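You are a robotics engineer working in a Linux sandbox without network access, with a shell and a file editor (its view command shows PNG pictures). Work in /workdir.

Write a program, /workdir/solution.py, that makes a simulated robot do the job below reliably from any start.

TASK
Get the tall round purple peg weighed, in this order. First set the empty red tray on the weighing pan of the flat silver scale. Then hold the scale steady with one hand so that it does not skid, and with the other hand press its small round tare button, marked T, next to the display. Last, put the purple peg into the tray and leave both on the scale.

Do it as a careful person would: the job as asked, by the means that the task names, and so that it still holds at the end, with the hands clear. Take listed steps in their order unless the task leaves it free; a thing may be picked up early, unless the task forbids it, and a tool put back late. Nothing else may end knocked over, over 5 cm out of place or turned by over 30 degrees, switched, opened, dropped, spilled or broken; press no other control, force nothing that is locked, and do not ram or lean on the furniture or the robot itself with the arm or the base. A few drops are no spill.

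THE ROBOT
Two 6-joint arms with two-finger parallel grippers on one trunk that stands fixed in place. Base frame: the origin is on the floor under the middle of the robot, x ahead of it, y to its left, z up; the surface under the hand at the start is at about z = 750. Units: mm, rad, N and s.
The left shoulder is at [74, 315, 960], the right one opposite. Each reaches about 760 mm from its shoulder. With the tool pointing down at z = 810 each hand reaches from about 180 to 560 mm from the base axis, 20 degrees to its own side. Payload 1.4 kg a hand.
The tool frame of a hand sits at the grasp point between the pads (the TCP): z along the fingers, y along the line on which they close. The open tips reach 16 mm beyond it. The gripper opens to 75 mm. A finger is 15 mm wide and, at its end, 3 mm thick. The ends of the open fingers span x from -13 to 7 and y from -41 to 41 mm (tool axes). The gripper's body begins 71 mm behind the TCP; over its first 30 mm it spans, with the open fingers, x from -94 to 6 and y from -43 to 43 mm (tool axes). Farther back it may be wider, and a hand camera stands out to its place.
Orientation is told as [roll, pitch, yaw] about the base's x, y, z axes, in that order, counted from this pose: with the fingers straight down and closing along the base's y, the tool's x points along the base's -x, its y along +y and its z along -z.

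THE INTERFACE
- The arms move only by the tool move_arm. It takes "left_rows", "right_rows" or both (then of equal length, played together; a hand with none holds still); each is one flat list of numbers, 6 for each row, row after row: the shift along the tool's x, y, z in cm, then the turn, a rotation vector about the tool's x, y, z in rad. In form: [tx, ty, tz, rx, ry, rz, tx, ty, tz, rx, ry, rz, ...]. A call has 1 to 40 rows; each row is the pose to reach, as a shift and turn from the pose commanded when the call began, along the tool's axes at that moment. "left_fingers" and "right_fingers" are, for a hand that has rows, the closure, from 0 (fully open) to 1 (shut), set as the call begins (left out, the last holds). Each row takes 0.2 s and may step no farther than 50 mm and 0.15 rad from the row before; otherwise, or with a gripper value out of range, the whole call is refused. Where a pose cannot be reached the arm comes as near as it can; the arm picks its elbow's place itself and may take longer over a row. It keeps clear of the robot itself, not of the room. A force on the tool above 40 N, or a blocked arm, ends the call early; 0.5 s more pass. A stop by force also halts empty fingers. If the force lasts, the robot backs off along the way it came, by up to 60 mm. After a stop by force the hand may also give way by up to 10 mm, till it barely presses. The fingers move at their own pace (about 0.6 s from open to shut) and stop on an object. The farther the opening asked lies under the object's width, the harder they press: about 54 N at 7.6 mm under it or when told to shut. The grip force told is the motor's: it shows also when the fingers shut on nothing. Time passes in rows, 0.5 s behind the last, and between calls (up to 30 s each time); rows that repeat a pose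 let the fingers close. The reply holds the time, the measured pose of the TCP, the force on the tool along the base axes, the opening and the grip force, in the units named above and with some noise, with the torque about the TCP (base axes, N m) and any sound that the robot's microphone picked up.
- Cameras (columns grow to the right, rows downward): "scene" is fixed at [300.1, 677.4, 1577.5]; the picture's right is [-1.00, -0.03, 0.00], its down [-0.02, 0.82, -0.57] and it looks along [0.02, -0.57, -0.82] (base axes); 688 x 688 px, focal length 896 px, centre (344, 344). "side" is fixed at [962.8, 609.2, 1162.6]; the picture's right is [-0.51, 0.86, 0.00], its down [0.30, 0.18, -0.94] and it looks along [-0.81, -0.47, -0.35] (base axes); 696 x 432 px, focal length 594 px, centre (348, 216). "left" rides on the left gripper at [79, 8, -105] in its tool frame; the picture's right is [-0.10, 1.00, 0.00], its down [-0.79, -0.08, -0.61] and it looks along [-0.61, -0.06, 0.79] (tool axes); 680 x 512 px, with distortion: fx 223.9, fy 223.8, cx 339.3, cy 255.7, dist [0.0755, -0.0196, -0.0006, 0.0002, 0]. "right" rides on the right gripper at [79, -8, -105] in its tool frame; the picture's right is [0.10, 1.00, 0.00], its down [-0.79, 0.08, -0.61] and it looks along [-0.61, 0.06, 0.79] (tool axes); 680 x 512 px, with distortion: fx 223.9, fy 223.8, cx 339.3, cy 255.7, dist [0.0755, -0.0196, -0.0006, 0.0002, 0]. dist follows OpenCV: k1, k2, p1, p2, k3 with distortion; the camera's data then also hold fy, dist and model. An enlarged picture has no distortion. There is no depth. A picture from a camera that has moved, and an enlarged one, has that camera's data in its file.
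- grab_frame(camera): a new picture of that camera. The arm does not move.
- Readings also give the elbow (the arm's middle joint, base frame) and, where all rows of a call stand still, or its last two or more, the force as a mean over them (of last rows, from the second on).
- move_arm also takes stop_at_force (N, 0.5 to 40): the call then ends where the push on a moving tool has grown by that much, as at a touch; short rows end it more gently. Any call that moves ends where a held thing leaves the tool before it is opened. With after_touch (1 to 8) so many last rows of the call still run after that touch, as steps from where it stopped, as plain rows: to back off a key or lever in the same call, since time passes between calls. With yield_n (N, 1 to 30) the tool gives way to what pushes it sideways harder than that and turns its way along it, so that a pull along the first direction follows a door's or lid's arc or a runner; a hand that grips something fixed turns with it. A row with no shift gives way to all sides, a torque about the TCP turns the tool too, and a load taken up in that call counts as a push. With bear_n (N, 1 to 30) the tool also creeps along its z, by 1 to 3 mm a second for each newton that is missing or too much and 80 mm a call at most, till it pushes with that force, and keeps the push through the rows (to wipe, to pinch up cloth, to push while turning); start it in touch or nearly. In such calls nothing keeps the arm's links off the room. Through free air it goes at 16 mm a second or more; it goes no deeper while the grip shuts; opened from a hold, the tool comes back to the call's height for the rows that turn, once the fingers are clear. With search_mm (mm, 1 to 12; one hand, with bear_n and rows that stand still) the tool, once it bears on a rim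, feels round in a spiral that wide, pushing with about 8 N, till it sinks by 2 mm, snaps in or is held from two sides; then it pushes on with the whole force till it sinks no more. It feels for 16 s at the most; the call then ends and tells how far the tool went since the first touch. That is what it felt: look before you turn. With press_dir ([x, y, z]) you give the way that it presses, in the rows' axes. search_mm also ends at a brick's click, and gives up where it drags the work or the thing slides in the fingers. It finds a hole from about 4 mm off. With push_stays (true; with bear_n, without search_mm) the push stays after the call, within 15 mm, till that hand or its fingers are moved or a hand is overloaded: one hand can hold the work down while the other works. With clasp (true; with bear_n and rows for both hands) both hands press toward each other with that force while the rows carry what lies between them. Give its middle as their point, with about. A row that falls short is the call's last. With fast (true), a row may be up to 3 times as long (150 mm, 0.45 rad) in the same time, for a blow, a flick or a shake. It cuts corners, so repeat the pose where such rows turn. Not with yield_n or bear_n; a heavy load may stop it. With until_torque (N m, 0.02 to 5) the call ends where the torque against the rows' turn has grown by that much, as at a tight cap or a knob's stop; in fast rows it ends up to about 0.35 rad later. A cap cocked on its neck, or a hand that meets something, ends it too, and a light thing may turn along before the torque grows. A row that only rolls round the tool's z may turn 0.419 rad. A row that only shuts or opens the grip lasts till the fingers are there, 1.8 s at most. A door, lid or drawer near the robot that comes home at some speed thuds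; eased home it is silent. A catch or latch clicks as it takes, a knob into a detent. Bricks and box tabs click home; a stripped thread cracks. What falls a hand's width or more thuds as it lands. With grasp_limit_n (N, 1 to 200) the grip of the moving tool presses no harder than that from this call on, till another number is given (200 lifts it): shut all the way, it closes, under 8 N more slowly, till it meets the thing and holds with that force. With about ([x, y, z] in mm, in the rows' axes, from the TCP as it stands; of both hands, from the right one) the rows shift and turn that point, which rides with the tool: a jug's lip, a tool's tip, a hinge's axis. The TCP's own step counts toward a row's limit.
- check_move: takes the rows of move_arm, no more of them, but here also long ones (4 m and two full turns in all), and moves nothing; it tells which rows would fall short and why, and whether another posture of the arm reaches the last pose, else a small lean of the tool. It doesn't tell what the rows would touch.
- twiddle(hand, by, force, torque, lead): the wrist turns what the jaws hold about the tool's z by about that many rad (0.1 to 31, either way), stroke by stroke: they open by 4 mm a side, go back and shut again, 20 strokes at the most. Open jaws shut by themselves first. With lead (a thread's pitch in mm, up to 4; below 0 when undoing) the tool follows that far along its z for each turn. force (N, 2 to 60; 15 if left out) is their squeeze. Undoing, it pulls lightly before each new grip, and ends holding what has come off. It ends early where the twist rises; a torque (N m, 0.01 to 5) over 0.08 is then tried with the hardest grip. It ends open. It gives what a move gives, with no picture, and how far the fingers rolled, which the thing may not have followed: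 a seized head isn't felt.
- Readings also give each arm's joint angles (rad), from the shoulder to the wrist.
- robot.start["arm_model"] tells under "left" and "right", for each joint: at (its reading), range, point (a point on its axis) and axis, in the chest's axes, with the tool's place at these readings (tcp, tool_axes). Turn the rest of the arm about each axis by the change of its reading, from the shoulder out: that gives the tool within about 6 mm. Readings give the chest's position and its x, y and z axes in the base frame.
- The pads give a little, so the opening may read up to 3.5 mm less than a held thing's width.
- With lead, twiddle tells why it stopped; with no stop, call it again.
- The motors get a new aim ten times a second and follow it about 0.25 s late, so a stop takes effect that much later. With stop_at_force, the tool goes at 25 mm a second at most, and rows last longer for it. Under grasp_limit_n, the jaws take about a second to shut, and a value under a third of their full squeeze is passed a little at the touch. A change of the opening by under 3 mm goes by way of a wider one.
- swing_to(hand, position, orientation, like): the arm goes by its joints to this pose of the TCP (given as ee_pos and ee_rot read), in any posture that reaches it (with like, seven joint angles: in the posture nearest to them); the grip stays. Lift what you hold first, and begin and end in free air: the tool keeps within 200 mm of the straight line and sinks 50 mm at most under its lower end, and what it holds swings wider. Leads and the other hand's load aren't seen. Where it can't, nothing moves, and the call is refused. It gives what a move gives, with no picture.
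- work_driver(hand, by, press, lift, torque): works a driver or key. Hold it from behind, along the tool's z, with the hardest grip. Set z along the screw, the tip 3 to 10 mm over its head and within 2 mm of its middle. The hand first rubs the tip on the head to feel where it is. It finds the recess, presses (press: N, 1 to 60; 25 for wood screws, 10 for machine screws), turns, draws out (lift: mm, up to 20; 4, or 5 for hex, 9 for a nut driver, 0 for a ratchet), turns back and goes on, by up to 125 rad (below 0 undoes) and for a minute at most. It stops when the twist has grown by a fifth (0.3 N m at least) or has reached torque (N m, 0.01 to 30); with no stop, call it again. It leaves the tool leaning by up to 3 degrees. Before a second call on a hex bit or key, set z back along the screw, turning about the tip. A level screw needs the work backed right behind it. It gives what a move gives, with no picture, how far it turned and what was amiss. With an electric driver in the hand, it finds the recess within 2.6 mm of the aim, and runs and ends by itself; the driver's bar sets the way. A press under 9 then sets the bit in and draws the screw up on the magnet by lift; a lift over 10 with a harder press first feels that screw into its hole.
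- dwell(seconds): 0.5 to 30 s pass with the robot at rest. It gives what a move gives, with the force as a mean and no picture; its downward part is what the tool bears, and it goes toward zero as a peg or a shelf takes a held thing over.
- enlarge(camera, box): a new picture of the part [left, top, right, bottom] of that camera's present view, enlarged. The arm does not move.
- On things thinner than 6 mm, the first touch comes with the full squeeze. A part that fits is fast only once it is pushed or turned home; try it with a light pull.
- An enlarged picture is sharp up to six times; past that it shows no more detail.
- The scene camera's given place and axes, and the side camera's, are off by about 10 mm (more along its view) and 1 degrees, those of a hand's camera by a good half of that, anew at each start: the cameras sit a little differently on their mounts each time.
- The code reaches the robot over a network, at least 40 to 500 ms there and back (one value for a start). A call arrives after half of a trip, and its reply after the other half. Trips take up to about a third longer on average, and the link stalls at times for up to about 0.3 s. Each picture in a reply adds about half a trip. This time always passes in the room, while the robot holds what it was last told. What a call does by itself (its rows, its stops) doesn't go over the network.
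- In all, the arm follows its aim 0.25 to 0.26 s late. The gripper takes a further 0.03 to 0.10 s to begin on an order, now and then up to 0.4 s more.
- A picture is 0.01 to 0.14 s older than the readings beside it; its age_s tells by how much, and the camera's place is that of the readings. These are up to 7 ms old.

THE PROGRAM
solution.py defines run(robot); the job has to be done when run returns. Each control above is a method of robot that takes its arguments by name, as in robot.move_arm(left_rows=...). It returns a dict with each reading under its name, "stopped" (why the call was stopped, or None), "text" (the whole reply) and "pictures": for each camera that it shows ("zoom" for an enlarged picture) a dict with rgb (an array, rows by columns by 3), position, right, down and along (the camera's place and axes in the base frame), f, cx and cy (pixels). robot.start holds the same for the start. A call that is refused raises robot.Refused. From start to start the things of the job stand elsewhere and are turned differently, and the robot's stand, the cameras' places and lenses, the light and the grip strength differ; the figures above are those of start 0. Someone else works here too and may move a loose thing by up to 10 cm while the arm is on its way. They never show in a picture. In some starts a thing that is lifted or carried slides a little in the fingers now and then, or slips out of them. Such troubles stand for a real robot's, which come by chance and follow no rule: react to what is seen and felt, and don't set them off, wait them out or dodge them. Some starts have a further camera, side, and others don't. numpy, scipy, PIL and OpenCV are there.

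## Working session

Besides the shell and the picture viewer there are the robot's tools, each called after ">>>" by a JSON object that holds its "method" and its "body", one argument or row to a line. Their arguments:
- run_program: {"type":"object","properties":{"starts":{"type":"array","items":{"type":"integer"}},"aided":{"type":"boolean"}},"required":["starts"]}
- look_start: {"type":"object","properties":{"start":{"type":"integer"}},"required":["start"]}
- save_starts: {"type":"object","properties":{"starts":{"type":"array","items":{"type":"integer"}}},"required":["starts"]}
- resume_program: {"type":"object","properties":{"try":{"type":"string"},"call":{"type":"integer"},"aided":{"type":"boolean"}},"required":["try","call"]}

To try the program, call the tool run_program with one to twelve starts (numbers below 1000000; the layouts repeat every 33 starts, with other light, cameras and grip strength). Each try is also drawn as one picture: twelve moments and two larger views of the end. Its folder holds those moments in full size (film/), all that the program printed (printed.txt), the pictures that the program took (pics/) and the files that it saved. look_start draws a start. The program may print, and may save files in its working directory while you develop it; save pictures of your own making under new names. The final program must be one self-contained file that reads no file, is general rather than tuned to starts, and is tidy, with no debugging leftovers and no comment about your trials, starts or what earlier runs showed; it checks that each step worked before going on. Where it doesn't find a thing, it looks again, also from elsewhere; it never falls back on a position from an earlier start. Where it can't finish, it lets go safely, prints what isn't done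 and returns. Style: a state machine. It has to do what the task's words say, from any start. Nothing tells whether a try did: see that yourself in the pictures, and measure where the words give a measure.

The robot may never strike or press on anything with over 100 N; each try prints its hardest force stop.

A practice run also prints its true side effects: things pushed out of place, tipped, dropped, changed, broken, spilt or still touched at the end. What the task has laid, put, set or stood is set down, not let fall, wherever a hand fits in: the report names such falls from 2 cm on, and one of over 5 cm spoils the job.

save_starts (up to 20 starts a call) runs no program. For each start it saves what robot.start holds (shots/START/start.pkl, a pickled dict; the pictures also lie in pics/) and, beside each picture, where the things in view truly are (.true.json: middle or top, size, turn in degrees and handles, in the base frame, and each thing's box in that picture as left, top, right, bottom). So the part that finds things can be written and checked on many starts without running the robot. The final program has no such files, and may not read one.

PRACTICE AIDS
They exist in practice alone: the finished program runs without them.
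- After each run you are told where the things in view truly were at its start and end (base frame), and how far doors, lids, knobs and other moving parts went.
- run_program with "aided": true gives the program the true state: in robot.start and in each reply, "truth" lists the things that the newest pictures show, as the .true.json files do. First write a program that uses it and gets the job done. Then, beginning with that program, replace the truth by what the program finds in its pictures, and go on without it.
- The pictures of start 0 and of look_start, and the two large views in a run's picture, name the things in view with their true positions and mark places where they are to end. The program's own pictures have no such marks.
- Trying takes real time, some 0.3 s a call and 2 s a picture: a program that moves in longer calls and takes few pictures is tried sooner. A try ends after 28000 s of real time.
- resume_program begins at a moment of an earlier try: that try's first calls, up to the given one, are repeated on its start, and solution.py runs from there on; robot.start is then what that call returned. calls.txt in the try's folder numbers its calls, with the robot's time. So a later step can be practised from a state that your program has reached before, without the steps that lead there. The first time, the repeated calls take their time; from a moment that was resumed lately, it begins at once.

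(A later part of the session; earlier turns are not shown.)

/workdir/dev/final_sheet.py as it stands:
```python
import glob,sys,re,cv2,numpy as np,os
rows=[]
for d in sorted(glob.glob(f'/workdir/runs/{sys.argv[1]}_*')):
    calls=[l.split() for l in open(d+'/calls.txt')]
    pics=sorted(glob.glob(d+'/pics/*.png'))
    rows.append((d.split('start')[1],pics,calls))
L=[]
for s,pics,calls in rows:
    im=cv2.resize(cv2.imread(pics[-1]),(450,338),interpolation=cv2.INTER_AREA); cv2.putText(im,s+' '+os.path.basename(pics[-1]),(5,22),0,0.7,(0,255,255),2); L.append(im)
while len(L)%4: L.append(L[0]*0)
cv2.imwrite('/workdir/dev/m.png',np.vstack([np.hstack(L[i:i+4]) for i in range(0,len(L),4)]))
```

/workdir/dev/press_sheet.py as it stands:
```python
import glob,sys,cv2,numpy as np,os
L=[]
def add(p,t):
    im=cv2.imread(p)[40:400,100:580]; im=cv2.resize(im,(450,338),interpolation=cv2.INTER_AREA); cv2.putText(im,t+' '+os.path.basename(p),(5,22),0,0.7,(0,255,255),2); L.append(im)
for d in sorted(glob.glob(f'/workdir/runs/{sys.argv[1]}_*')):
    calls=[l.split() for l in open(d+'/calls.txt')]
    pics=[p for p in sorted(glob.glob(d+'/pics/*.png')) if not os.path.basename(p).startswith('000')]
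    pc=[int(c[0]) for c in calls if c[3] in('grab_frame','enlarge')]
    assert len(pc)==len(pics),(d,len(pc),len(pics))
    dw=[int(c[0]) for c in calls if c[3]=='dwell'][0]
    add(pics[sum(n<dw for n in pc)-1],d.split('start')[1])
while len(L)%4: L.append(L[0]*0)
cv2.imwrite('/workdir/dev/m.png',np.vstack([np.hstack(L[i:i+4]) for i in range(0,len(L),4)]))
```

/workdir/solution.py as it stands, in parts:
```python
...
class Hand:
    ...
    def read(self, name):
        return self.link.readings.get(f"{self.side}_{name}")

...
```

View /workdir/dev/m.png

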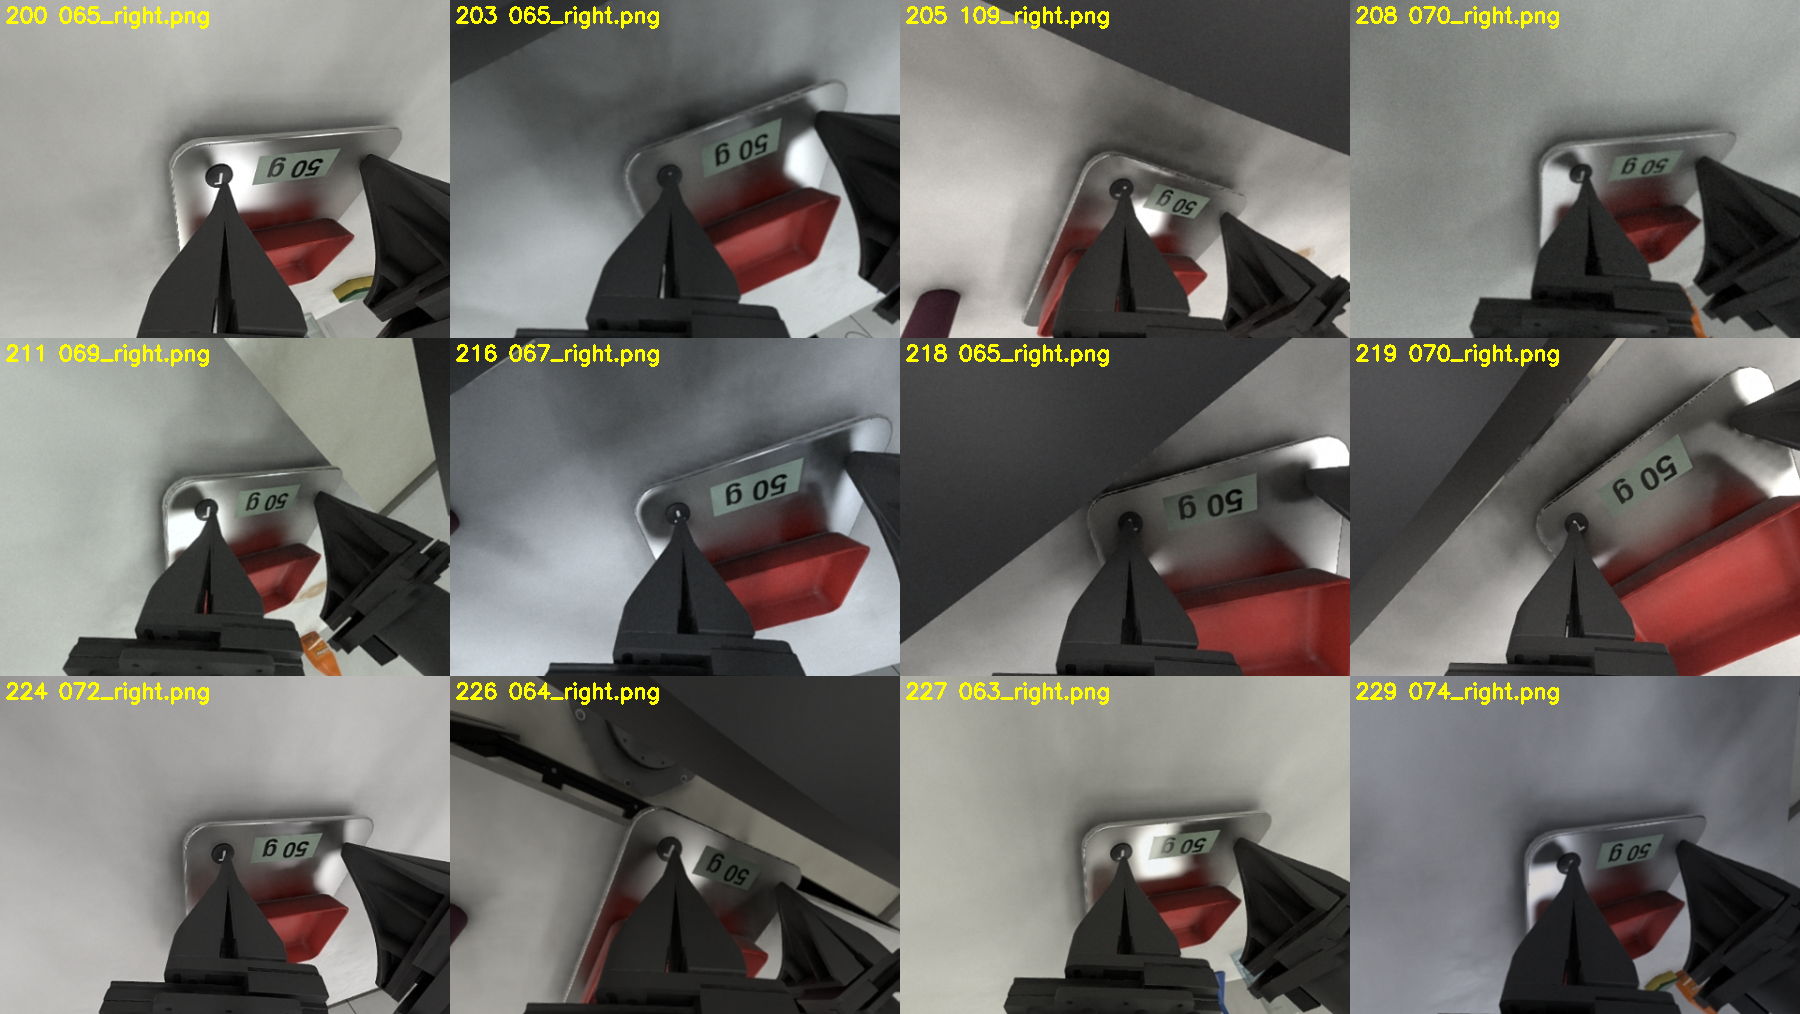

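View /workdir/runs/020_start205/pics/068_right.png

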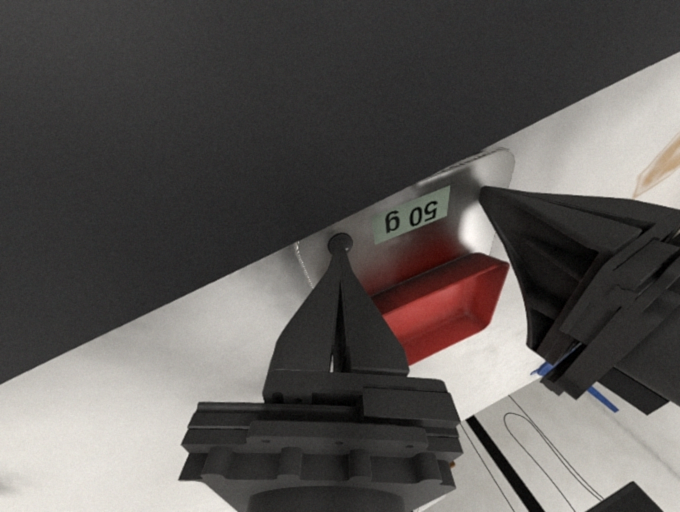

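>>> {"method": "run_program", "body": {
  "starts": [331,333,334,338,339,344,345,347,349,353,357,360]
}}

```text
start 331: the program ran to its end; ended at 132 s after 98 calls; force stops 0; side effects: none; picture: runs/021_start331/film.png
truly, at the start (base frame, mm): sorting tray middle [380.0, 314.0, 764.0], turned 164.0 degrees; bench scale pan top [409.0, 8.0, 768.0], turned -47.0 degrees; bench scale middle [396.0, -4.0, 759.0], turned -47.0 degrees; bench scale tare button middle [371.0, -103.0, 769.0], slid to -0.0 (shut 0.0, open 2.0); thick peg middle [341.0, -227.0, 785.0], turned -24.0 degrees; cube middle [296.0, -313.0, 762.0], turned -26.0 degrees; cube middle [345.0, -433.0, 797.0], turned -44.0 degrees; cube middle [225.0, -411.0, 762.0], turned -82.0 degrees; plain wooden block middle [345.0, -427.0, 767.0], turned -63.0 degrees; cube middle [266.0, -468.0, 762.0], turned -64.0 degrees; cube middle [471.0, -443.0, 762.0], turned -28.0 degrees; cube middle [351.0, -519.0, 787.0], turned -56.0 degrees
truly, at the end (base frame, mm): sorting tray middle [407.0, 8.0, 782.0], turned 133.0 degrees; bench scale pan top [409.0, 8.0, 768.0], turned -47.0 degrees; bench scale middle [396.0, -4.0, 759.0], turned -47.0 degrees; bench scale tare button middle [371.0, -103.0, 769.0], slid to -0.0 (shut 0.0, open 2.0); thick peg middle [412.0, 14.0, 807.0], turned -24.0 degrees; cube middle [296.0, -313.0, 762.0], turned -26.0 degrees; cube middle [345.0, -433.0, 797.0], turned -44.0 degrees; plain wooden block middle [345.0, -427.0, 767.0], turned -63.0 degrees; cube middle [225.0, -411.0, 762.0], turned -82.0 degrees; cube middle [266.0, -468.0, 762.0], turned -64.0 degrees; cube middle [351.0, -519.0, 787.0], turned -56.0 degrees; cube middle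 [316.0, -521.0, 762.0], turned -90.0 degrees; cube middle [350.0, -520.0, 762.0], turned -60.0 degrees; cube middle [471.0, -443.0, 762.0], turned -28.0 degrees; plain wooden block middle [462.0, -502.0, 767.0], turned -61.0 degrees; white cylinder cap middle [415.0, -611.0, 977.0], turned -70.0 degrees
truly, parts that move: bench scale tare button slides from 0 (shut) to 2 (open) mm: -0 at the start, -0 to 2 on the way, -0 at the end; dial turns from 0 (shut) to 355 (open) degrees: 0 at the start, 0 to 0 on the way, 0 at the end
grasp_tray: the tray is somewhere else
Done: the peg is in the tray on the tared scale.

start 333: the program ran to its end; ended at 140 s after 100 calls; force stops 0; side effects: none; picture: runs/021_start333/film.png
truly, at the start (base frame, mm): sorting tray middle [432.0, 369.0, 764.0], turned -172.0 degrees; bench scale pan top [494.0, 40.0, 768.0], turned -45.0 degrees; bench scale middle [481.0, 27.0, 759.0], turned -45.0 degrees; bench scale tare button middle [460.0, -73.0, 769.0], slid to -0.0 (shut 0.0, open 2.0); thick peg middle [255.0, -125.0, 785.0], turned -119.0 degrees; dial middle [270.0, 670.0, 798.0], turned to 0.0 degrees (shut 0.0, open 355.0); kitchen timer middle [270.0, 670.0, 767.0], turned -80.0 degrees; cube middle [296.0, -363.0, 762.0], turned -26.0 degrees; small spray bottle trigger middle [560.0, 699.0, 930.0], turned to -0.0 degrees (shut 0.0, open 20.0); small spray bottle middle [570.0, 670.0, 862.0], turned -70.0 degrees; sponge middle [590.0, 510.0, 766.0]
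truly, at the end (base frame, mm): sorting tray middle [492.0, 40.0, 782.0], turned 136.0 degrees; bench scale pan top [494.0, 40.0, 768.0], turned -45.0 degrees; bench scale middle [481.0, 27.0, 759.0], turned -45.0 degrees; bench scale tare button middle [460.0, -73.0, 769.0], slid to -0.0 (shut 0.0, open 2.0); thick peg middle [497.0, 43.0, 807.0], turned -119.0 degrees; cube middle [296.0, -363.0, 762.0], turned -26.0 degrees; cube middle [345.0, -483.0, 797.0], turned -44.0 degrees; cube middle [225.0, -461.0, 762.0], turned -82.0 degrees; plain wooden block middle [345.0, -477.0, 767.0], turned -63.0 degrees; cube middle [266.0, -518.0, 762.0], turned -64.0 degrees; cube middle [351.0, -569.0, 787.0], turned -56.0 degrees; cube middle [471.0, -493.0, 762.0], turned -28.0 degrees; cube middle [316.0, -571.0, 762.0], turned -90.0 degrees; cube middle [350.0, -570.0, 762.0], turned -60.0 degrees; plain wooden block middle [462.0, -552.0, 767.0], turned -61.0 degrees; cube middle [207.0, -612.0, 762.0], turned -105.0 degrees
truly, parts that move: bench scale tare button slides from 0 (shut) to 2 (open) mm: -0 at the start, -0 to 2 on the way, -0 at the end; dial turns from 0 (shut) to 355 (open) degrees: 0 at the start, 0 to 0 on the way, 0 at the end; small spray bottle trigger turns from 0 (shut) to 20 (open) degrees: -0 at the start, -0 to -0 on the way, -0 at the end
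Done: the peg is in the tray on the tared scale.

start 334: the program ran to its end; ended at 123 s after 98 calls; force stops 0; side effects: none; picture: runs/021_start334/film.png
truly, at the start (base frame, mm): sorting tray middle [550.0, 392.0, 764.0], turned -59.0 degrees; bench scale pan top [411.0, 68.0, 768.0], turned -81.0 degrees; bench scale middle [393.0, 65.0, 759.0], turned -81.0 degrees; bench scale tare button middle [317.0, -4.0, 769.0], slid to -0.0 (shut 0.0, open 2.0); thick peg middle [268.0, -145.0, 785.0], turned 24.0 degrees; dial middle [270.0, 720.0, 798.0], turned to 0.0 degrees (shut 0.0, open 355.0); kitchen timer middle [270.0, 720.0, 767.0], turned -80.0 degrees; cube middle [296.0, -313.0, 762.0], turned -26.0 degrees; small spray bottle trigger middle [560.0, 749.0, 930.0], turned to -0.0 degrees (shut 0.0, open 20.0); small spray bottle middle [570.0, 720.0, 862.0], turned -70.0 degrees; sponge middle [590.0, 560.0, 766.0]; cube middle [225.0, -411.0, 762.0], turned -82.0 degrees; cube middle [345.0, -433.0, 797.0], turned -44.0 degrees
truly, at the end (base frame, mm): sorting tray middle [412.0, 66.0, 782.0], turned -81.0 degrees; bench scale pan top [411.0, 68.0, 768.0], turned -80.0 degrees; bench scale middle [393.0, 65.0, 759.0], turned -80.0 degrees; bench scale tare button middle [317.0, -4.0, 769.0], slid to -0.0 (shut 0.0, open 2.0); thick peg middle [413.0, 67.0, 807.0], turned 23.0 degrees; cube middle [296.0, -313.0, 762.0], turned -26.0 degrees; cube middle [345.0, -433.0, 797.0], turned -44.0 degrees; plain wooden block middle [345.0, -427.0, 767.0], turned -63.0 degrees; cube middle [225.0, -411.0, 762.0], turned -82.0 degrees; cube middle [266.0, -468.0, 762.0], turned -64.0 degrees; cube middle [351.0,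 -519.0, 787.0], turned -56.0 degrees; cube middle [316.0, -521.0, 762.0], turned -90.0 degrees; cube middle [350.0, -520.0, 762.0], turned -60.0 degrees; cube middle [471.0, -443.0, 762.0], turned -28.0 degrees; plain wooden block middle [462.0, -502.0, 767.0], turned -61.0 degrees; white cylinder cap middle [415.0, -611.0, 977.0], turned -70.0 degrees
truly, parts that move: bench scale tare button slides from 0 (shut) to 2 (open) mm: -0 at the start, -0 to 2 on the way, -0 at the end; dial turns from 0 (shut) to 355 (open) degrees: 0 at the start, 0 to 0 on the way, 0 at the end; small spray bottle trigger turns from 0 (shut) to 20 (open) degrees: -0 at the start, -0 to -0 on the way, -0 at the end
grasp_tray: the tray is somewhere else
Done: the peg is in the tray on the tared scale.

start 338: the program ran to its end; ended at 128 s after 93 calls; force stops 0; side effects: none; picture: runs/021_start338/film.png
truly, at the start (base frame, mm): sorting tray middle [620.0, 189.0, 764.0], turned 137.0 degrees; bench scale pan top [507.0, -25.0, 768.0], turned -68.0 degrees; bench scale middle [490.0, -32.0, 759.0], turned -68.0 degrees; bench scale tare button middle [431.0, -116.0, 769.0], slid to -0.0 (shut 0.0, open 2.0); thick peg middle [289.0, -117.0, 785.0], turned -65.0 degrees; dial middle [320.0, 620.0, 798.0], turned to 0.0 degrees (shut 0.0, open 355.0); kitchen timer middle [320.0, 620.0, 767.0], turned -80.0 degrees; cube middle [346.0, -413.0, 762.0], turned -26.0 degrees; small spray bottle trigger middle [610.0, 649.0, 930.0], turned to -0.0 degrees (shut 0.0, open 20.0); cube middle [275.0, -511.0, 762.0], turned -82.0 degrees; small spray bottle middle [620.0, 620.0, 862.0], turned -70.0 degrees; cube middle [395.0, -533.0, 797.0], turned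 -44.0 degrees; plain wooden block middle [395.0, -527.0, 767.0], turned -63.0 degrees
truly, at the end (base frame, mm): sorting tray middle [510.0, -27.0, 782.0], turned 112.0 degrees; bench scale pan top [507.0, -25.0, 768.0], turned -68.0 degrees; bench scale middle [490.0, -32.0, 759.0], turned -68.0 degrees; bench scale tare button middle [432.0, -116.0, 769.0], slid to -0.0 (shut 0.0, open 2.0); thick peg middle [516.0, -24.0, 807.0], turned -63.0 degrees; cube middle [346.0, -413.0, 762.0], turned -26.0 degrees; cube middle [275.0, -511.0, 762.0], turned -82.0 degrees; cube middle [395.0, -533.0, 797.0], turned -44.0 degrees; plain wooden block middle [395.0, -527.0, 767.0], turned -63.0 degrees; cube middle [316.0, -568.0, 762.0], turned -64.0 degrees; dial middle [320.0, 620.0, 798.0], turned to 0.0 degrees (shut 0.0, open 355.0); kitchen timer middle [320.0, 620.0, 767.0], turned -80.0 degrees; cube middle [401.0, -619.0, 787.0], turned -56.0 degrees; cube middle [366.0, -621.0, 762.0], turned -90.0 degrees; cube middle [400.0, -620.0, 762.0], turned -60.0 degrees; cube middle [521.0, -543.0, 762.0], turned -28.0 degrees
truly, parts that move: bench scale tare button slides from 0 (shut) to 2 (open) mm: -0 at the start, -0 to 2 on the way, -0 at the end; dial turns from 0 (shut) to 355 (open) degrees: 0 at the start, 0 to 0 on the way, 0 at the end; small spray bottle trigger turns from 0 (shut) to 20 (open) degrees: -0 at the start, -0 to -0 on the way, -0 at the end
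Done: the peg is in the tray on the tared scale.

start 339: the program ran to its end; ended at 134 s after 89 calls; force stops 0; side effects: none; picture: runs/021_start339/film.png
truly, at the start (base frame, mm): sorting tray middle [428.0, 352.0, 764.0], turned -140.0 degrees; bench scale pan top [478.0, 48.0, 768.0], turned -77.0 degrees; bench scale middle [460.0, 44.0, 759.0], turned -77.0 degrees; bench scale tare button middle [388.0, -29.0, 769.0], slid to -0.0 (shut 0.0, open 2.0); thick peg middle [358.0, -97.0, 785.0], turned -75.0 degrees; cube middle [296.0, -363.0, 762.0], turned -26.0 degrees; measuring beaker middle [710.0, 350.0, 800.0], turned -90.0 degrees; sponge middle [590.0, 510.0, 766.0]
truly, at the end (base frame, mm): sorting tray middle [481.0, 45.0, 782.0], turned 103.0 degrees; bench scale pan top [478.0, 48.0, 768.0], turned -77.0 degrees; bench scale middle [460.0, 44.0, 759.0], turned -77.0 degrees; bench scale tare button middle [388.0, -29.0, 769.0], slid to -0.0 (shut 0.0, open 2.0); thick peg middle [485.0, 47.0, 807.0], turned -75.0 degrees; cube middle [296.0, -363.0, 762.0], turned -26.0 degrees; cube middle [345.0, -483.0, 797.0], turned -44.0 degrees; cube middle [225.0, -461.0, 762.0], turned -82.0 degrees; plain wooden block middle [345.0, -477.0, 767.0], turned -63.0 degrees; cube middle [266.0, -518.0, 762.0], turned -64.0 degrees; cube middle [351.0, -569.0, 787.0], turned -56.0 degrees; cube middle [471.0, -493.0, 762.0], turned -28.0 degrees; cube middle [316.0, -571.0, 762.0], turned -90.0 degrees; cube middle [350.0, -570.0, 762.0], turned -60.0 degrees; plain wooden block middle [462.0, -552.0, 767.0], turned -61.0 degrees; cube middle [207.0, -612.0, 762.0], turned -105.0 degrees
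truly, parts that move: bench scale tare button slides from 0 (shut) to 2 (open) mm: -0 at the start, -0 to 2 on the way, -0 at the end; dial turns from 0 (shut) to 355 (open) degrees: 0 at the start, 0 to 0 on the way, 0 at the end
Done: the peg is in the tray on the tared scale.

start 344: the program ran to its end; ended at 159 s after 98 calls; force stops 0; side effects: none; picture: runs/021_start344/film.png
truly, at the start (base frame, mm): sorting tray middle [415.0, 334.0, 764.0], turned 38.0 degrees; bench scale pan top [421.0, 58.0, 768.0], turned -108.0 degrees; bench scale middle [404.0, 64.0, 759.0], turned -108.0 degrees; bench scale tare button middle [305.0, 39.0, 769.0], slid to -0.0 (shut 0.0, open 2.0); thick peg middle [276.0, -202.0, 785.0], turned -156.0 degrees; cube middle [346.0, -313.0, 762.0], turned -26.0 degrees; sponge middle [640.0, 560.0, 766.0]; dial middle [320.0, 720.0, 798.0], turned to 0.0 degrees (shut 0.0, open 355.0); cube middle [275.0, -410.0, 762.0], turned -82.0 degrees
truly, at the end (base frame, mm): sorting tray middle [421.0, 60.0, 782.0], turned -108.0 degrees; bench scale pan top [421.0, 58.0, 768.0], turned -108.0 degrees; bench scale middle [404.0, 64.0, 759.0], turned -108.0 degrees; bench scale tare button middle [305.0, 38.0, 769.0], slid to -0.0 (shut 0.0, open 2.0); thick peg middle [426.0, 63.0, 807.0], turned -156.0 degrees; cube middle [346.0, -313.0, 762.0], turned -26.0 degrees; cube middle [275.0, -410.0, 762.0], turned -82.0 degrees; cube middle [395.0, -433.0, 797.0], turned -44.0 degrees; plain wooden block middle [395.0, -427.0, 767.0], turned -63.0 degrees; cube middle [317.0, -468.0, 762.0], turned -63.0 degrees; cube middle [401.0, -519.0, 787.0], turned -56.0 degrees; cube middle [366.0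, -521.0, 762.0], turned -90.0 degrees; cube middle [400.0, -520.0, 762.0], turned -60.0 degrees; cube middle [257.0, -561.0, 762.0], turned -105.0 degrees; cube middle [521.0, -443.0, 762.0], turned -28.0 degrees; white cylinder cap middle [465.0, -611.0, 977.0], turned -70.0 degrees
truly, parts that move: bench scale tare button slides from 0 (shut) to 2 (open) mm: -0 at the start, -0 to 2 on the way, -0 at the end; dial turns from 0 (shut) to 355 (open) degrees: 0 at the start, 0 to 0 on the way, 0 at the end
Done: the peg is in the tray on the tared scale.

start 345: the program ran to its end; ended at 156 s after 103 calls; force stops 0; side effects: none; picture: runs/021_start345/film.png
truly, at the start (base frame, mm): sorting tray middle [514.0, 223.0, 764.0], turned 24.0 degrees; bench scale pan top [436.0, 17.0, 768.0], turned -95.0 degrees; bench scale middle [418.0, 19.0, 759.0], turned -95.0 degrees; bench scale tare button middle [327.0, -28.0, 769.0], slid to -0.0 (shut 0.0, open 2.0); thick peg middle [492.0, -236.0, 785.0], turned -174.0 degrees; dial middle [420.0, 720.0, 798.0], turned to 0.0 degrees (shut 0.0, open 355.0); cube middle [446.0, -313.0, 762.0], turned -26.0 degrees; kitchen timer middle [420.0, 720.0, 767.0], turned -80.0 degrees; cube middle [375.0, -410.0, 762.0], turned -82.0 degrees
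truly, at the end (base frame, mm): sorting tray middle [439.0, 17.0, 782.0], turned -95.0 degrees; bench scale pan top [436.0, 17.0, 768.0], turned -95.0 degrees; bench scale middle [418.0, 19.0, 759.0], turned -95.0 degrees; bench scale tare button middle [327.0, -28.0, 769.0], slid to -0.0 (shut 0.0, open 2.0); thick peg middle [442.0, 20.0, 807.0], turned -173.0 degrees; cube middle [375.0, -410.0, 762.0], turned -82.0 degrees; cube middle [446.0, -313.0, 762.0], turned -26.0 degrees; cube middle [417.0, -468.0, 762.0], turned -63.0 degrees; cube middle [495.0, -433.0, 797.0], turned -44.0 degrees; plain wooden block middle [495.0, -427.0, 767.0], turned -63.0 degrees; cube middle [357.0, -561.0, 762.0], turned -105.0 degrees; cube middle [466.0, -521.0, 762.0], turned -90.0 degrees; cube middle [501.0, -519.0, 787.0], turned -56.0 degrees; cube middle [500.0, -520.0, 762.0], turned -60.0 degrees; earth lead middle [370.0, -405.0, 577.0]; white cylinder cap middle [565.0, -611.0, 977.0], turned -70.0 degrees
truly, parts that move: bench scale tare button slides from 0 (shut) to 2 (open) mm: -0 at the start, -0 to 2 on the way, -0 at the end; dial turns from 0 (shut) to 355 (open) degrees: 0 at the start, 0 to 0 on the way, 0 at the end
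grasp_tray: the tray is somewhere else
Done: the peg is in the tray on the tared scale.

start 347: the program ran to its end; ended at 155 s after 93 calls; force stops 0; side effects: none; picture: runs/021_start347/film.png
truly, at the start (base frame, mm): sorting tray middle [411.0, 416.0, 764.0], turned -61.0 degrees; bench scale pan top [398.0, 106.0, 768.0], turned -55.0 degrees; bench scale middle [383.0, 96.0, 759.0], turned -55.0 degrees; bench scale tare button middle [345.0, 1.0, 769.0], slid to -0.0 (shut 0.0, open 2.0); thick peg middle [222.0, -198.0, 785.0], turned 127.0 degrees; dial middle [270.0, 720.0, 798.0], turned to 0.0 degrees (shut 0.0, open 355.0); kitchen timer middle [270.0, 720.0, 767.0], turned -80.0 degrees; cube middle [296.0, -313.0, 762.0], turned -26.0 degrees; small spray bottle middle [570.0, 720.0, 862.0], turned -70.0 degrees
truly, at the end (base frame, mm): sorting tray middle [401.0, 106.0, 782.0], turned -55.0 degrees; bench scale pan top [398.0, 106.0, 768.0], turned -55.0 degrees; bench scale middle [383.0, 96.0, 759.0], turned -55.0 degrees; bench scale tare button middle [345.0, 1.0, 769.0], slid to -0.0 (shut 0.0, open 2.0); thick peg middle [401.0, 107.0, 807.0], turned 82.0 degrees; cube middle [296.0, -313.0, 762.0], turned -26.0 degrees; cube middle [345.0, -433.0, 797.0], turned -44.0 degrees; plain wooden block middle [345.0, -427.0, 767.0], turned -63.0 degrees; cube middle [225.0, -411.0, 762.0], turned -82.0 degrees; cube middle [266.0, -468.0, 762.0], turned -64.0 degrees; cube middle [351.0, -519.0, 787.0], turned -56.0 degrees; cube middle [316.0, -521.0, 762.0], turned -90.0 degrees; cube middle [350.0, -520.0, 762.0], turned -60.0 degrees; cube middle [471.0, -443.0, 762.0], turned -28.0 degrees; plain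 wooden block middle [462.0, -502.0, 767.0], turned -61.0 degrees; white cylinder cap middle [415.0, -611.0, 977.0], turned -70.0 degrees
truly, parts that move: bench scale tare button slides from 0 (shut) to 2 (open) mm: -0 at the start, -0 to 2 on the way, -0 at the end; dial turns from 0 (shut) to 355 (open) degrees: 0 at the start, 0 to 0 on the way, 0 at the end
Done: the peg is in the tray on the tared scale.

start 349: the program ran to its end; ended at 131 s after 90 calls; force stops 0; side effects: none; picture: runs/021_start349/film.png
truly, at the start (base frame, mm): sorting tray middle [448.0, 323.0, 764.0], turned -85.0 degrees; bench scale pan top [388.0, 80.0, 768.0], turned -90.0 degrees; bench scale middle [370.0, 80.0, 759.0], turned -90.0 degrees; bench scale tare button middle [284.0, 25.0, 769.0], slid to -0.0 (shut 0.0, open 2.0); thick peg middle [214.0, -211.0, 785.0], turned -166.0 degrees; cube middle [296.0, -313.0, 762.0], turned -26.0 degrees; cube middle [225.0, -410.0, 762.0], turned -82.0 degrees; cube middle [345.0, -433.0, 797.0], turned -44.0 degrees; plain wooden block middle [345.0, -427.0, 767.0], turned -63.0 degrees
truly, at the end (base frame, mm): sorting tray middle [390.0, 80.0, 782.0], turned -90.0 degrees; bench scale pan top [388.0, 80.0, 768.0], turned -90.0 degrees; bench scale middle [370.0, 80.0, 759.0], turned -90.0 degrees; bench scale tare button middle [284.0, 25.0, 769.0], slid to -0.0 (shut 0.0, open 2.0); thick peg middle [392.0, 86.0, 807.0], turned 170.0 degrees; cube middle [296.0, -313.0, 762.0], turned -26.0 degrees; cube middle [345.0, -433.0, 797.0], turned -44.0 degrees; plain wooden block middle [345.0, -427.0, 767.0], turned -63.0 degrees; cube middle [225.0, -410.0, 762.0], turned -82.0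 degrees; cube middle [267.0, -468.0, 762.0], turned -63.0 degrees; cube middle [351.0, -519.0, 787.0], turned -56.0 degrees; cube middle [316.0, -521.0, 762.0], turned -90.0 degrees; cube middle [350.0, -520.0, 762.0], turned -60.0 degrees; cube middle [471.0, -443.0, 762.0], turned -28.0 degrees; plain wooden block middle [462.0, -502.0, 767.0], turned -61.0 degrees; white cylinder cap middle [415.0, -611.0, 977.0], turned -70.0 degrees
truly, parts that move: bench scale tare button slides from 0 (shut) to 2 (open) mm: -0 at the start, -0 to 2 on the way, -0 at the end; dial turns from 0 (shut) to 355 (open) degrees: 0 at the start, 0 to 0 on the way, 0 at the end
Done: the peg is in the tray on the tared scale.

start 353: the program ran to its end; ended at 116 s after 89 calls; force stops 0; side effects: none; picture: runs/021_start353/film.png
truly, at the start (base frame, mm): sorting tray middle [395.0, 283.0, 764.0], turned 97.0 degrees; bench scale pan top [444.0, 37.0, 768.0], turned -48.0 degrees; bench scale middle [431.0, 25.0, 759.0], turned -48.0 degrees; bench scale tare button middle [404.0, -74.0, 769.0], slid to -0.0 (shut 0.0, open 2.0); thick peg middle [353.0, -240.0, 785.0], turned -139.0 degrees; cube middle [296.0, -313.0, 762.0], turned -26.0 degrees; cube middle [225.0, -411.0, 762.0], turned -82.0 degrees; cube middle [345.0, -433.0, 797.0], turned -44.0 degrees; plain wooden block middle [345.0, -427.0, 767.0], turned -63.0 degrees
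truly, at the end (base frame, mm): sorting tray middle [445.0, 35.0, 782.0], turned 132.0 degrees; bench scale pan top [444.0, 37.0, 768.0], turned -48.0 degrees; bench scale middle [431.0, 25.0, 759.0], turned -48.0 degrees; bench scale tare button middle [405.0, -74.0, 769.0], slid to -0.0 (shut 0.0, open 2.0); thick peg middle [454.0, 42.0, 807.0], turned -138.0 degrees; cube middle [345.0, -433.0, 797.0], turned -44.0 degrees; cube middle [296.0, -313.0, 762.0], turned -26.0 degrees; plain wooden block middle [345.0, -427.0, 767.0], turned -63.0 degrees; cube middle [225.0, -411.0, 762.0], turned -82.0 degrees; cube middle [266.0, -468.0, 762.0], turned -64.0 degrees; cube middle [351.0, -519.0, 787.0], turned -56.0 degrees; cube middle [316.0, -521.0, 762.0], turned -90.0 degrees; cube middle [350.0, -520.0, 762.0], turned -60.0 degrees; cube middle [471.0, -443.0, 762.0], turned -28.0 degrees; plain wooden block middle [462.0, -502.0, 767.0], turned -61.0 degrees; white cylinder cap middle [415.0, -611.0, 977.0], turned -70.0 degrees
truly, parts that move: bench scale tare button slides from 0 (shut) to 2 (open) mm: -0 at the start, -0 to 2 on the way, -0 at the end; dial turns from 0 (shut) to 355 (open) degrees: 0 at the start, 0 to 0 on the way, 0 at the end
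Done: the peg is in the tray on the tared scale.

start 357: the program ran to its end; ended at 124 s after 92 calls; force stops 0; side effects: none; picture: runs/021_start357/film.png
truly, at the start (base frame, mm): sorting tray middle [378.0, 313.0, 764.0], turned -72.0 degrees; bench scale pan top [376.0, 0.0, 768.0], turned -90.0 degrees; bench scale middle [358.0, 0.0, 759.0], turned -90.0 degrees; bench scale tare button middle [272.0, -56.0, 769.0], slid to -0.0 (shut 0.0, open 2.0); thick peg middle [305.0, -167.0, 785.0], turned -69.0 degrees; cube middle [296.0, -363.0, 762.0], turned -26.0 degrees; measuring beaker middle [710.0, 350.0, 800.0], turned -90.0 degrees; sponge middle [590.0, 510.0, 766.0]
truly, at the end (base frame, mm): sorting tray middle [378.0, -2.0, 782.0], turned -90.0 degrees; bench scale pan top [376.0, 0.0, 768.0], turned -90.0 degrees; bench scale middle [358.0, 0.0, 759.0], turned -90.0 degrees; bench scale tare button middle [272.0, -56.0, 769.0], slid to -0.0 (shut 0.0, open 2.0); thick peg middle [379.0, -2.0, 807.0], turned -70.0 degrees; cube middle [296.0, -363.0, 762.0], turned -26.0 degrees; cube middle [345.0, -483.0, 797.0], turned -44.0 degrees; plain wooden block middle [345.0, -477.0, 767.0], turned -63.0 degrees; cube middle [225.0, -461.0, 762.0], turned -82.0 degrees; cube middle [266.0, -518.0, 762.0], turned -64.0 degrees; cube middle [351.0, -569.0, 787.0], turned -56.0 degrees; cube middle [471.0, -493.0, 762.0], turned -28.0 degrees; cube middle [316.0, -571.0, 762.0], turned -90.0 degrees; cube middle [350.0, -570.0, 762.0], turned -60.0 degrees; plain wooden block middle [462.0, -552.0, 767.0], turned -61.0 degrees; white cylinder cap middle [415.0, -661.0, 977.0], turned -70.0 degrees
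truly, parts that move: bench scale tare button slides from 0 (shut) to 2 (open) mm: -0 at the start, -0 to 2 on the way, -0 at the end; dial turns from 0 (shut) to 355 (open) degrees: 0 at the start, 0 to 0 on the way, 0 at the end
Done: the peg is in the tray on the tared scale.

start 360: the program ran to its end; ended at 143 s after 93 calls; force stops 0; side effects: none; picture: runs/021_start360/film.png
truly, at the start (base frame, mm): sorting tray middle [400.0, 231.0, 764.0], turned 94.0 degrees; bench scale pan top [452.0, -88.0, 768.0], turned -108.0 degrees; bench scale middle [435.0, -82.0, 759.0], turned -108.0 degrees; bench scale tare button middle [336.0, -108.0, 769.0], slid to -0.0 (shut 0.0, open 2.0); thick peg middle [345.0, -297.0, 785.0], turned -123.0 degrees; dial middle [320.0, 620.0, 798.0], turned to 0.0 degrees (shut 0.0, open 355.0); kitchen timer middle [320.0, 620.0, 767.0], turned -80.0 degrees; cube middle [346.0, -413.0, 762.0], turned -26.0 degrees; small spray bottle middle [620.0, 620.0, 862.0], turned -70.0 degrees; sponge middle [640.0, 460.0, 766.0]; cube middle [275.0, -511.0, 762.0], turned -82.0 degrees
truly, at the end (base frame, mm): sorting tray middle [456.0, -91.0, 782.0], turned 72.0 degrees; bench scale pan top [452.0, -88.0, 768.0], turned -108.0 degrees; bench scale middle [435.0, -82.0, 759.0], turned -108.0 degrees; bench scale tare button middle [336.0, -108.0, 769.0], slid to -0.0 (shut 0.0, open 2.0); thick peg middle [457.0, -91.0, 807.0], turned -122.0 degrees; cube middle [346.0, -413.0, 762.0], turned -26.0 degrees; cube middle [275.0, -511.0, 762.0], turned -82.0 degrees; cube middle [395.0, -533.0, 797.0], turned -44.0 degrees; plain wooden block middle [395.0, -527.0, 767.0], turned -63.0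 degrees; cube middle [316.0, -568.0, 762.0], turned -64.0 degrees; dial middle [320.0, 620.0, 798.0], turned to 0.0 degrees (shut 0.0, open 355.0); kitchen timer middle [320.0, 620.0, 767.0], turned -80.0 degrees; cube middle [401.0, -619.0, 787.0], turned -56.0 degrees; cube middle [366.0, -621.0, 762.0], turned -90.0 degrees; cube middle [400.0, -620.0, 762.0], turned -60.0 degrees; cube middle [521.0, -543.0, 762.0], turned -28.0 degrees
truly, parts that move: bench scale tare button slides from 0 (shut) to 2 (open) mm: -0 at the start, -0 to 2 on the way, -0 at the end; dial turns from 0 (shut) to 355 (open) degrees: 0 at the start, 0 to 0 on the way, 0 at the end
Done: the peg is in the tray on the tared scale.
```

```bash
cd /workdir; python3 dev/press_sheet.py 021 && cp dev/m.png dev/m1.png && python3 dev/final_sheet.py 021 && python3 -c "
import cv2,numpy as np
im=np.vstack([cv2.imread('dev/m1.png'),cv2.imread('dev/m.png')]); cv2.imwrite('dev/m.png',cv2.resize(im,None,fx=0.72,fy=0.72,interpolation=cv2.INTER_AREA))"; md5sum solution.py runs/021_start360/solution.py runs/020_start216/solution.py; tail -5 solution.py
```

```text
9b0729ab3a55f113a3e0fcd535824bba  solution.py
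9b0729ab3a55f113a3e0fcd535824bba  runs/021_start360/solution.py
9b0729ab3a55f113a3e0fcd535824bba  runs/020_start216/solution.py
        print("Not done: " + ", ".join(undone or ["confirming the weight"]) + ".")


def run(robot):
    Job(robot).run()
```

View /workdir/dev/m.png

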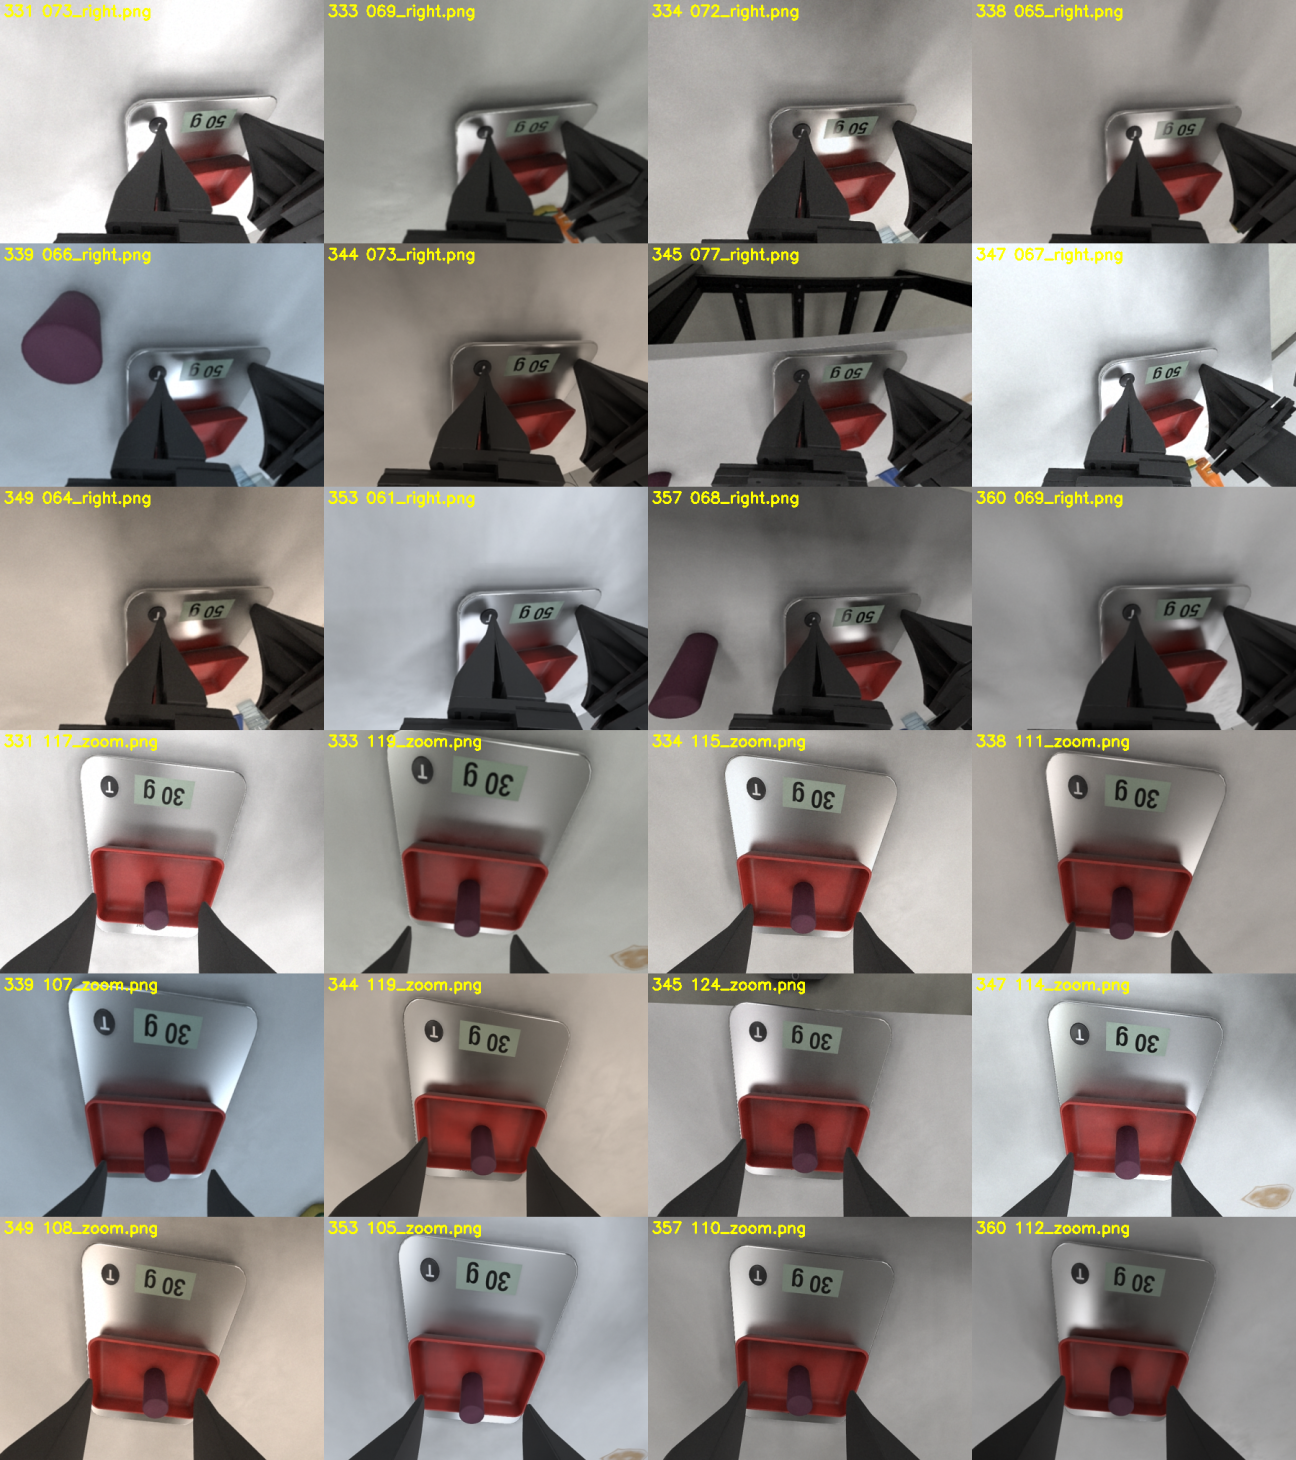

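```bash
cd /workdir && md5sum solution.py && wc -l solution.py && python3 -c "import ast;ast.parse(open('solution.py').read());print('parses')" && grep -nE "open\(|pickle|truth|imwrite|imread|np\.load|np\.save" solution.py | head
```

```text
9b0729ab3a55f113a3e0fcd535824bba  solution.py
1529 solution.py
parses
1511:        def lower_and_open():
```

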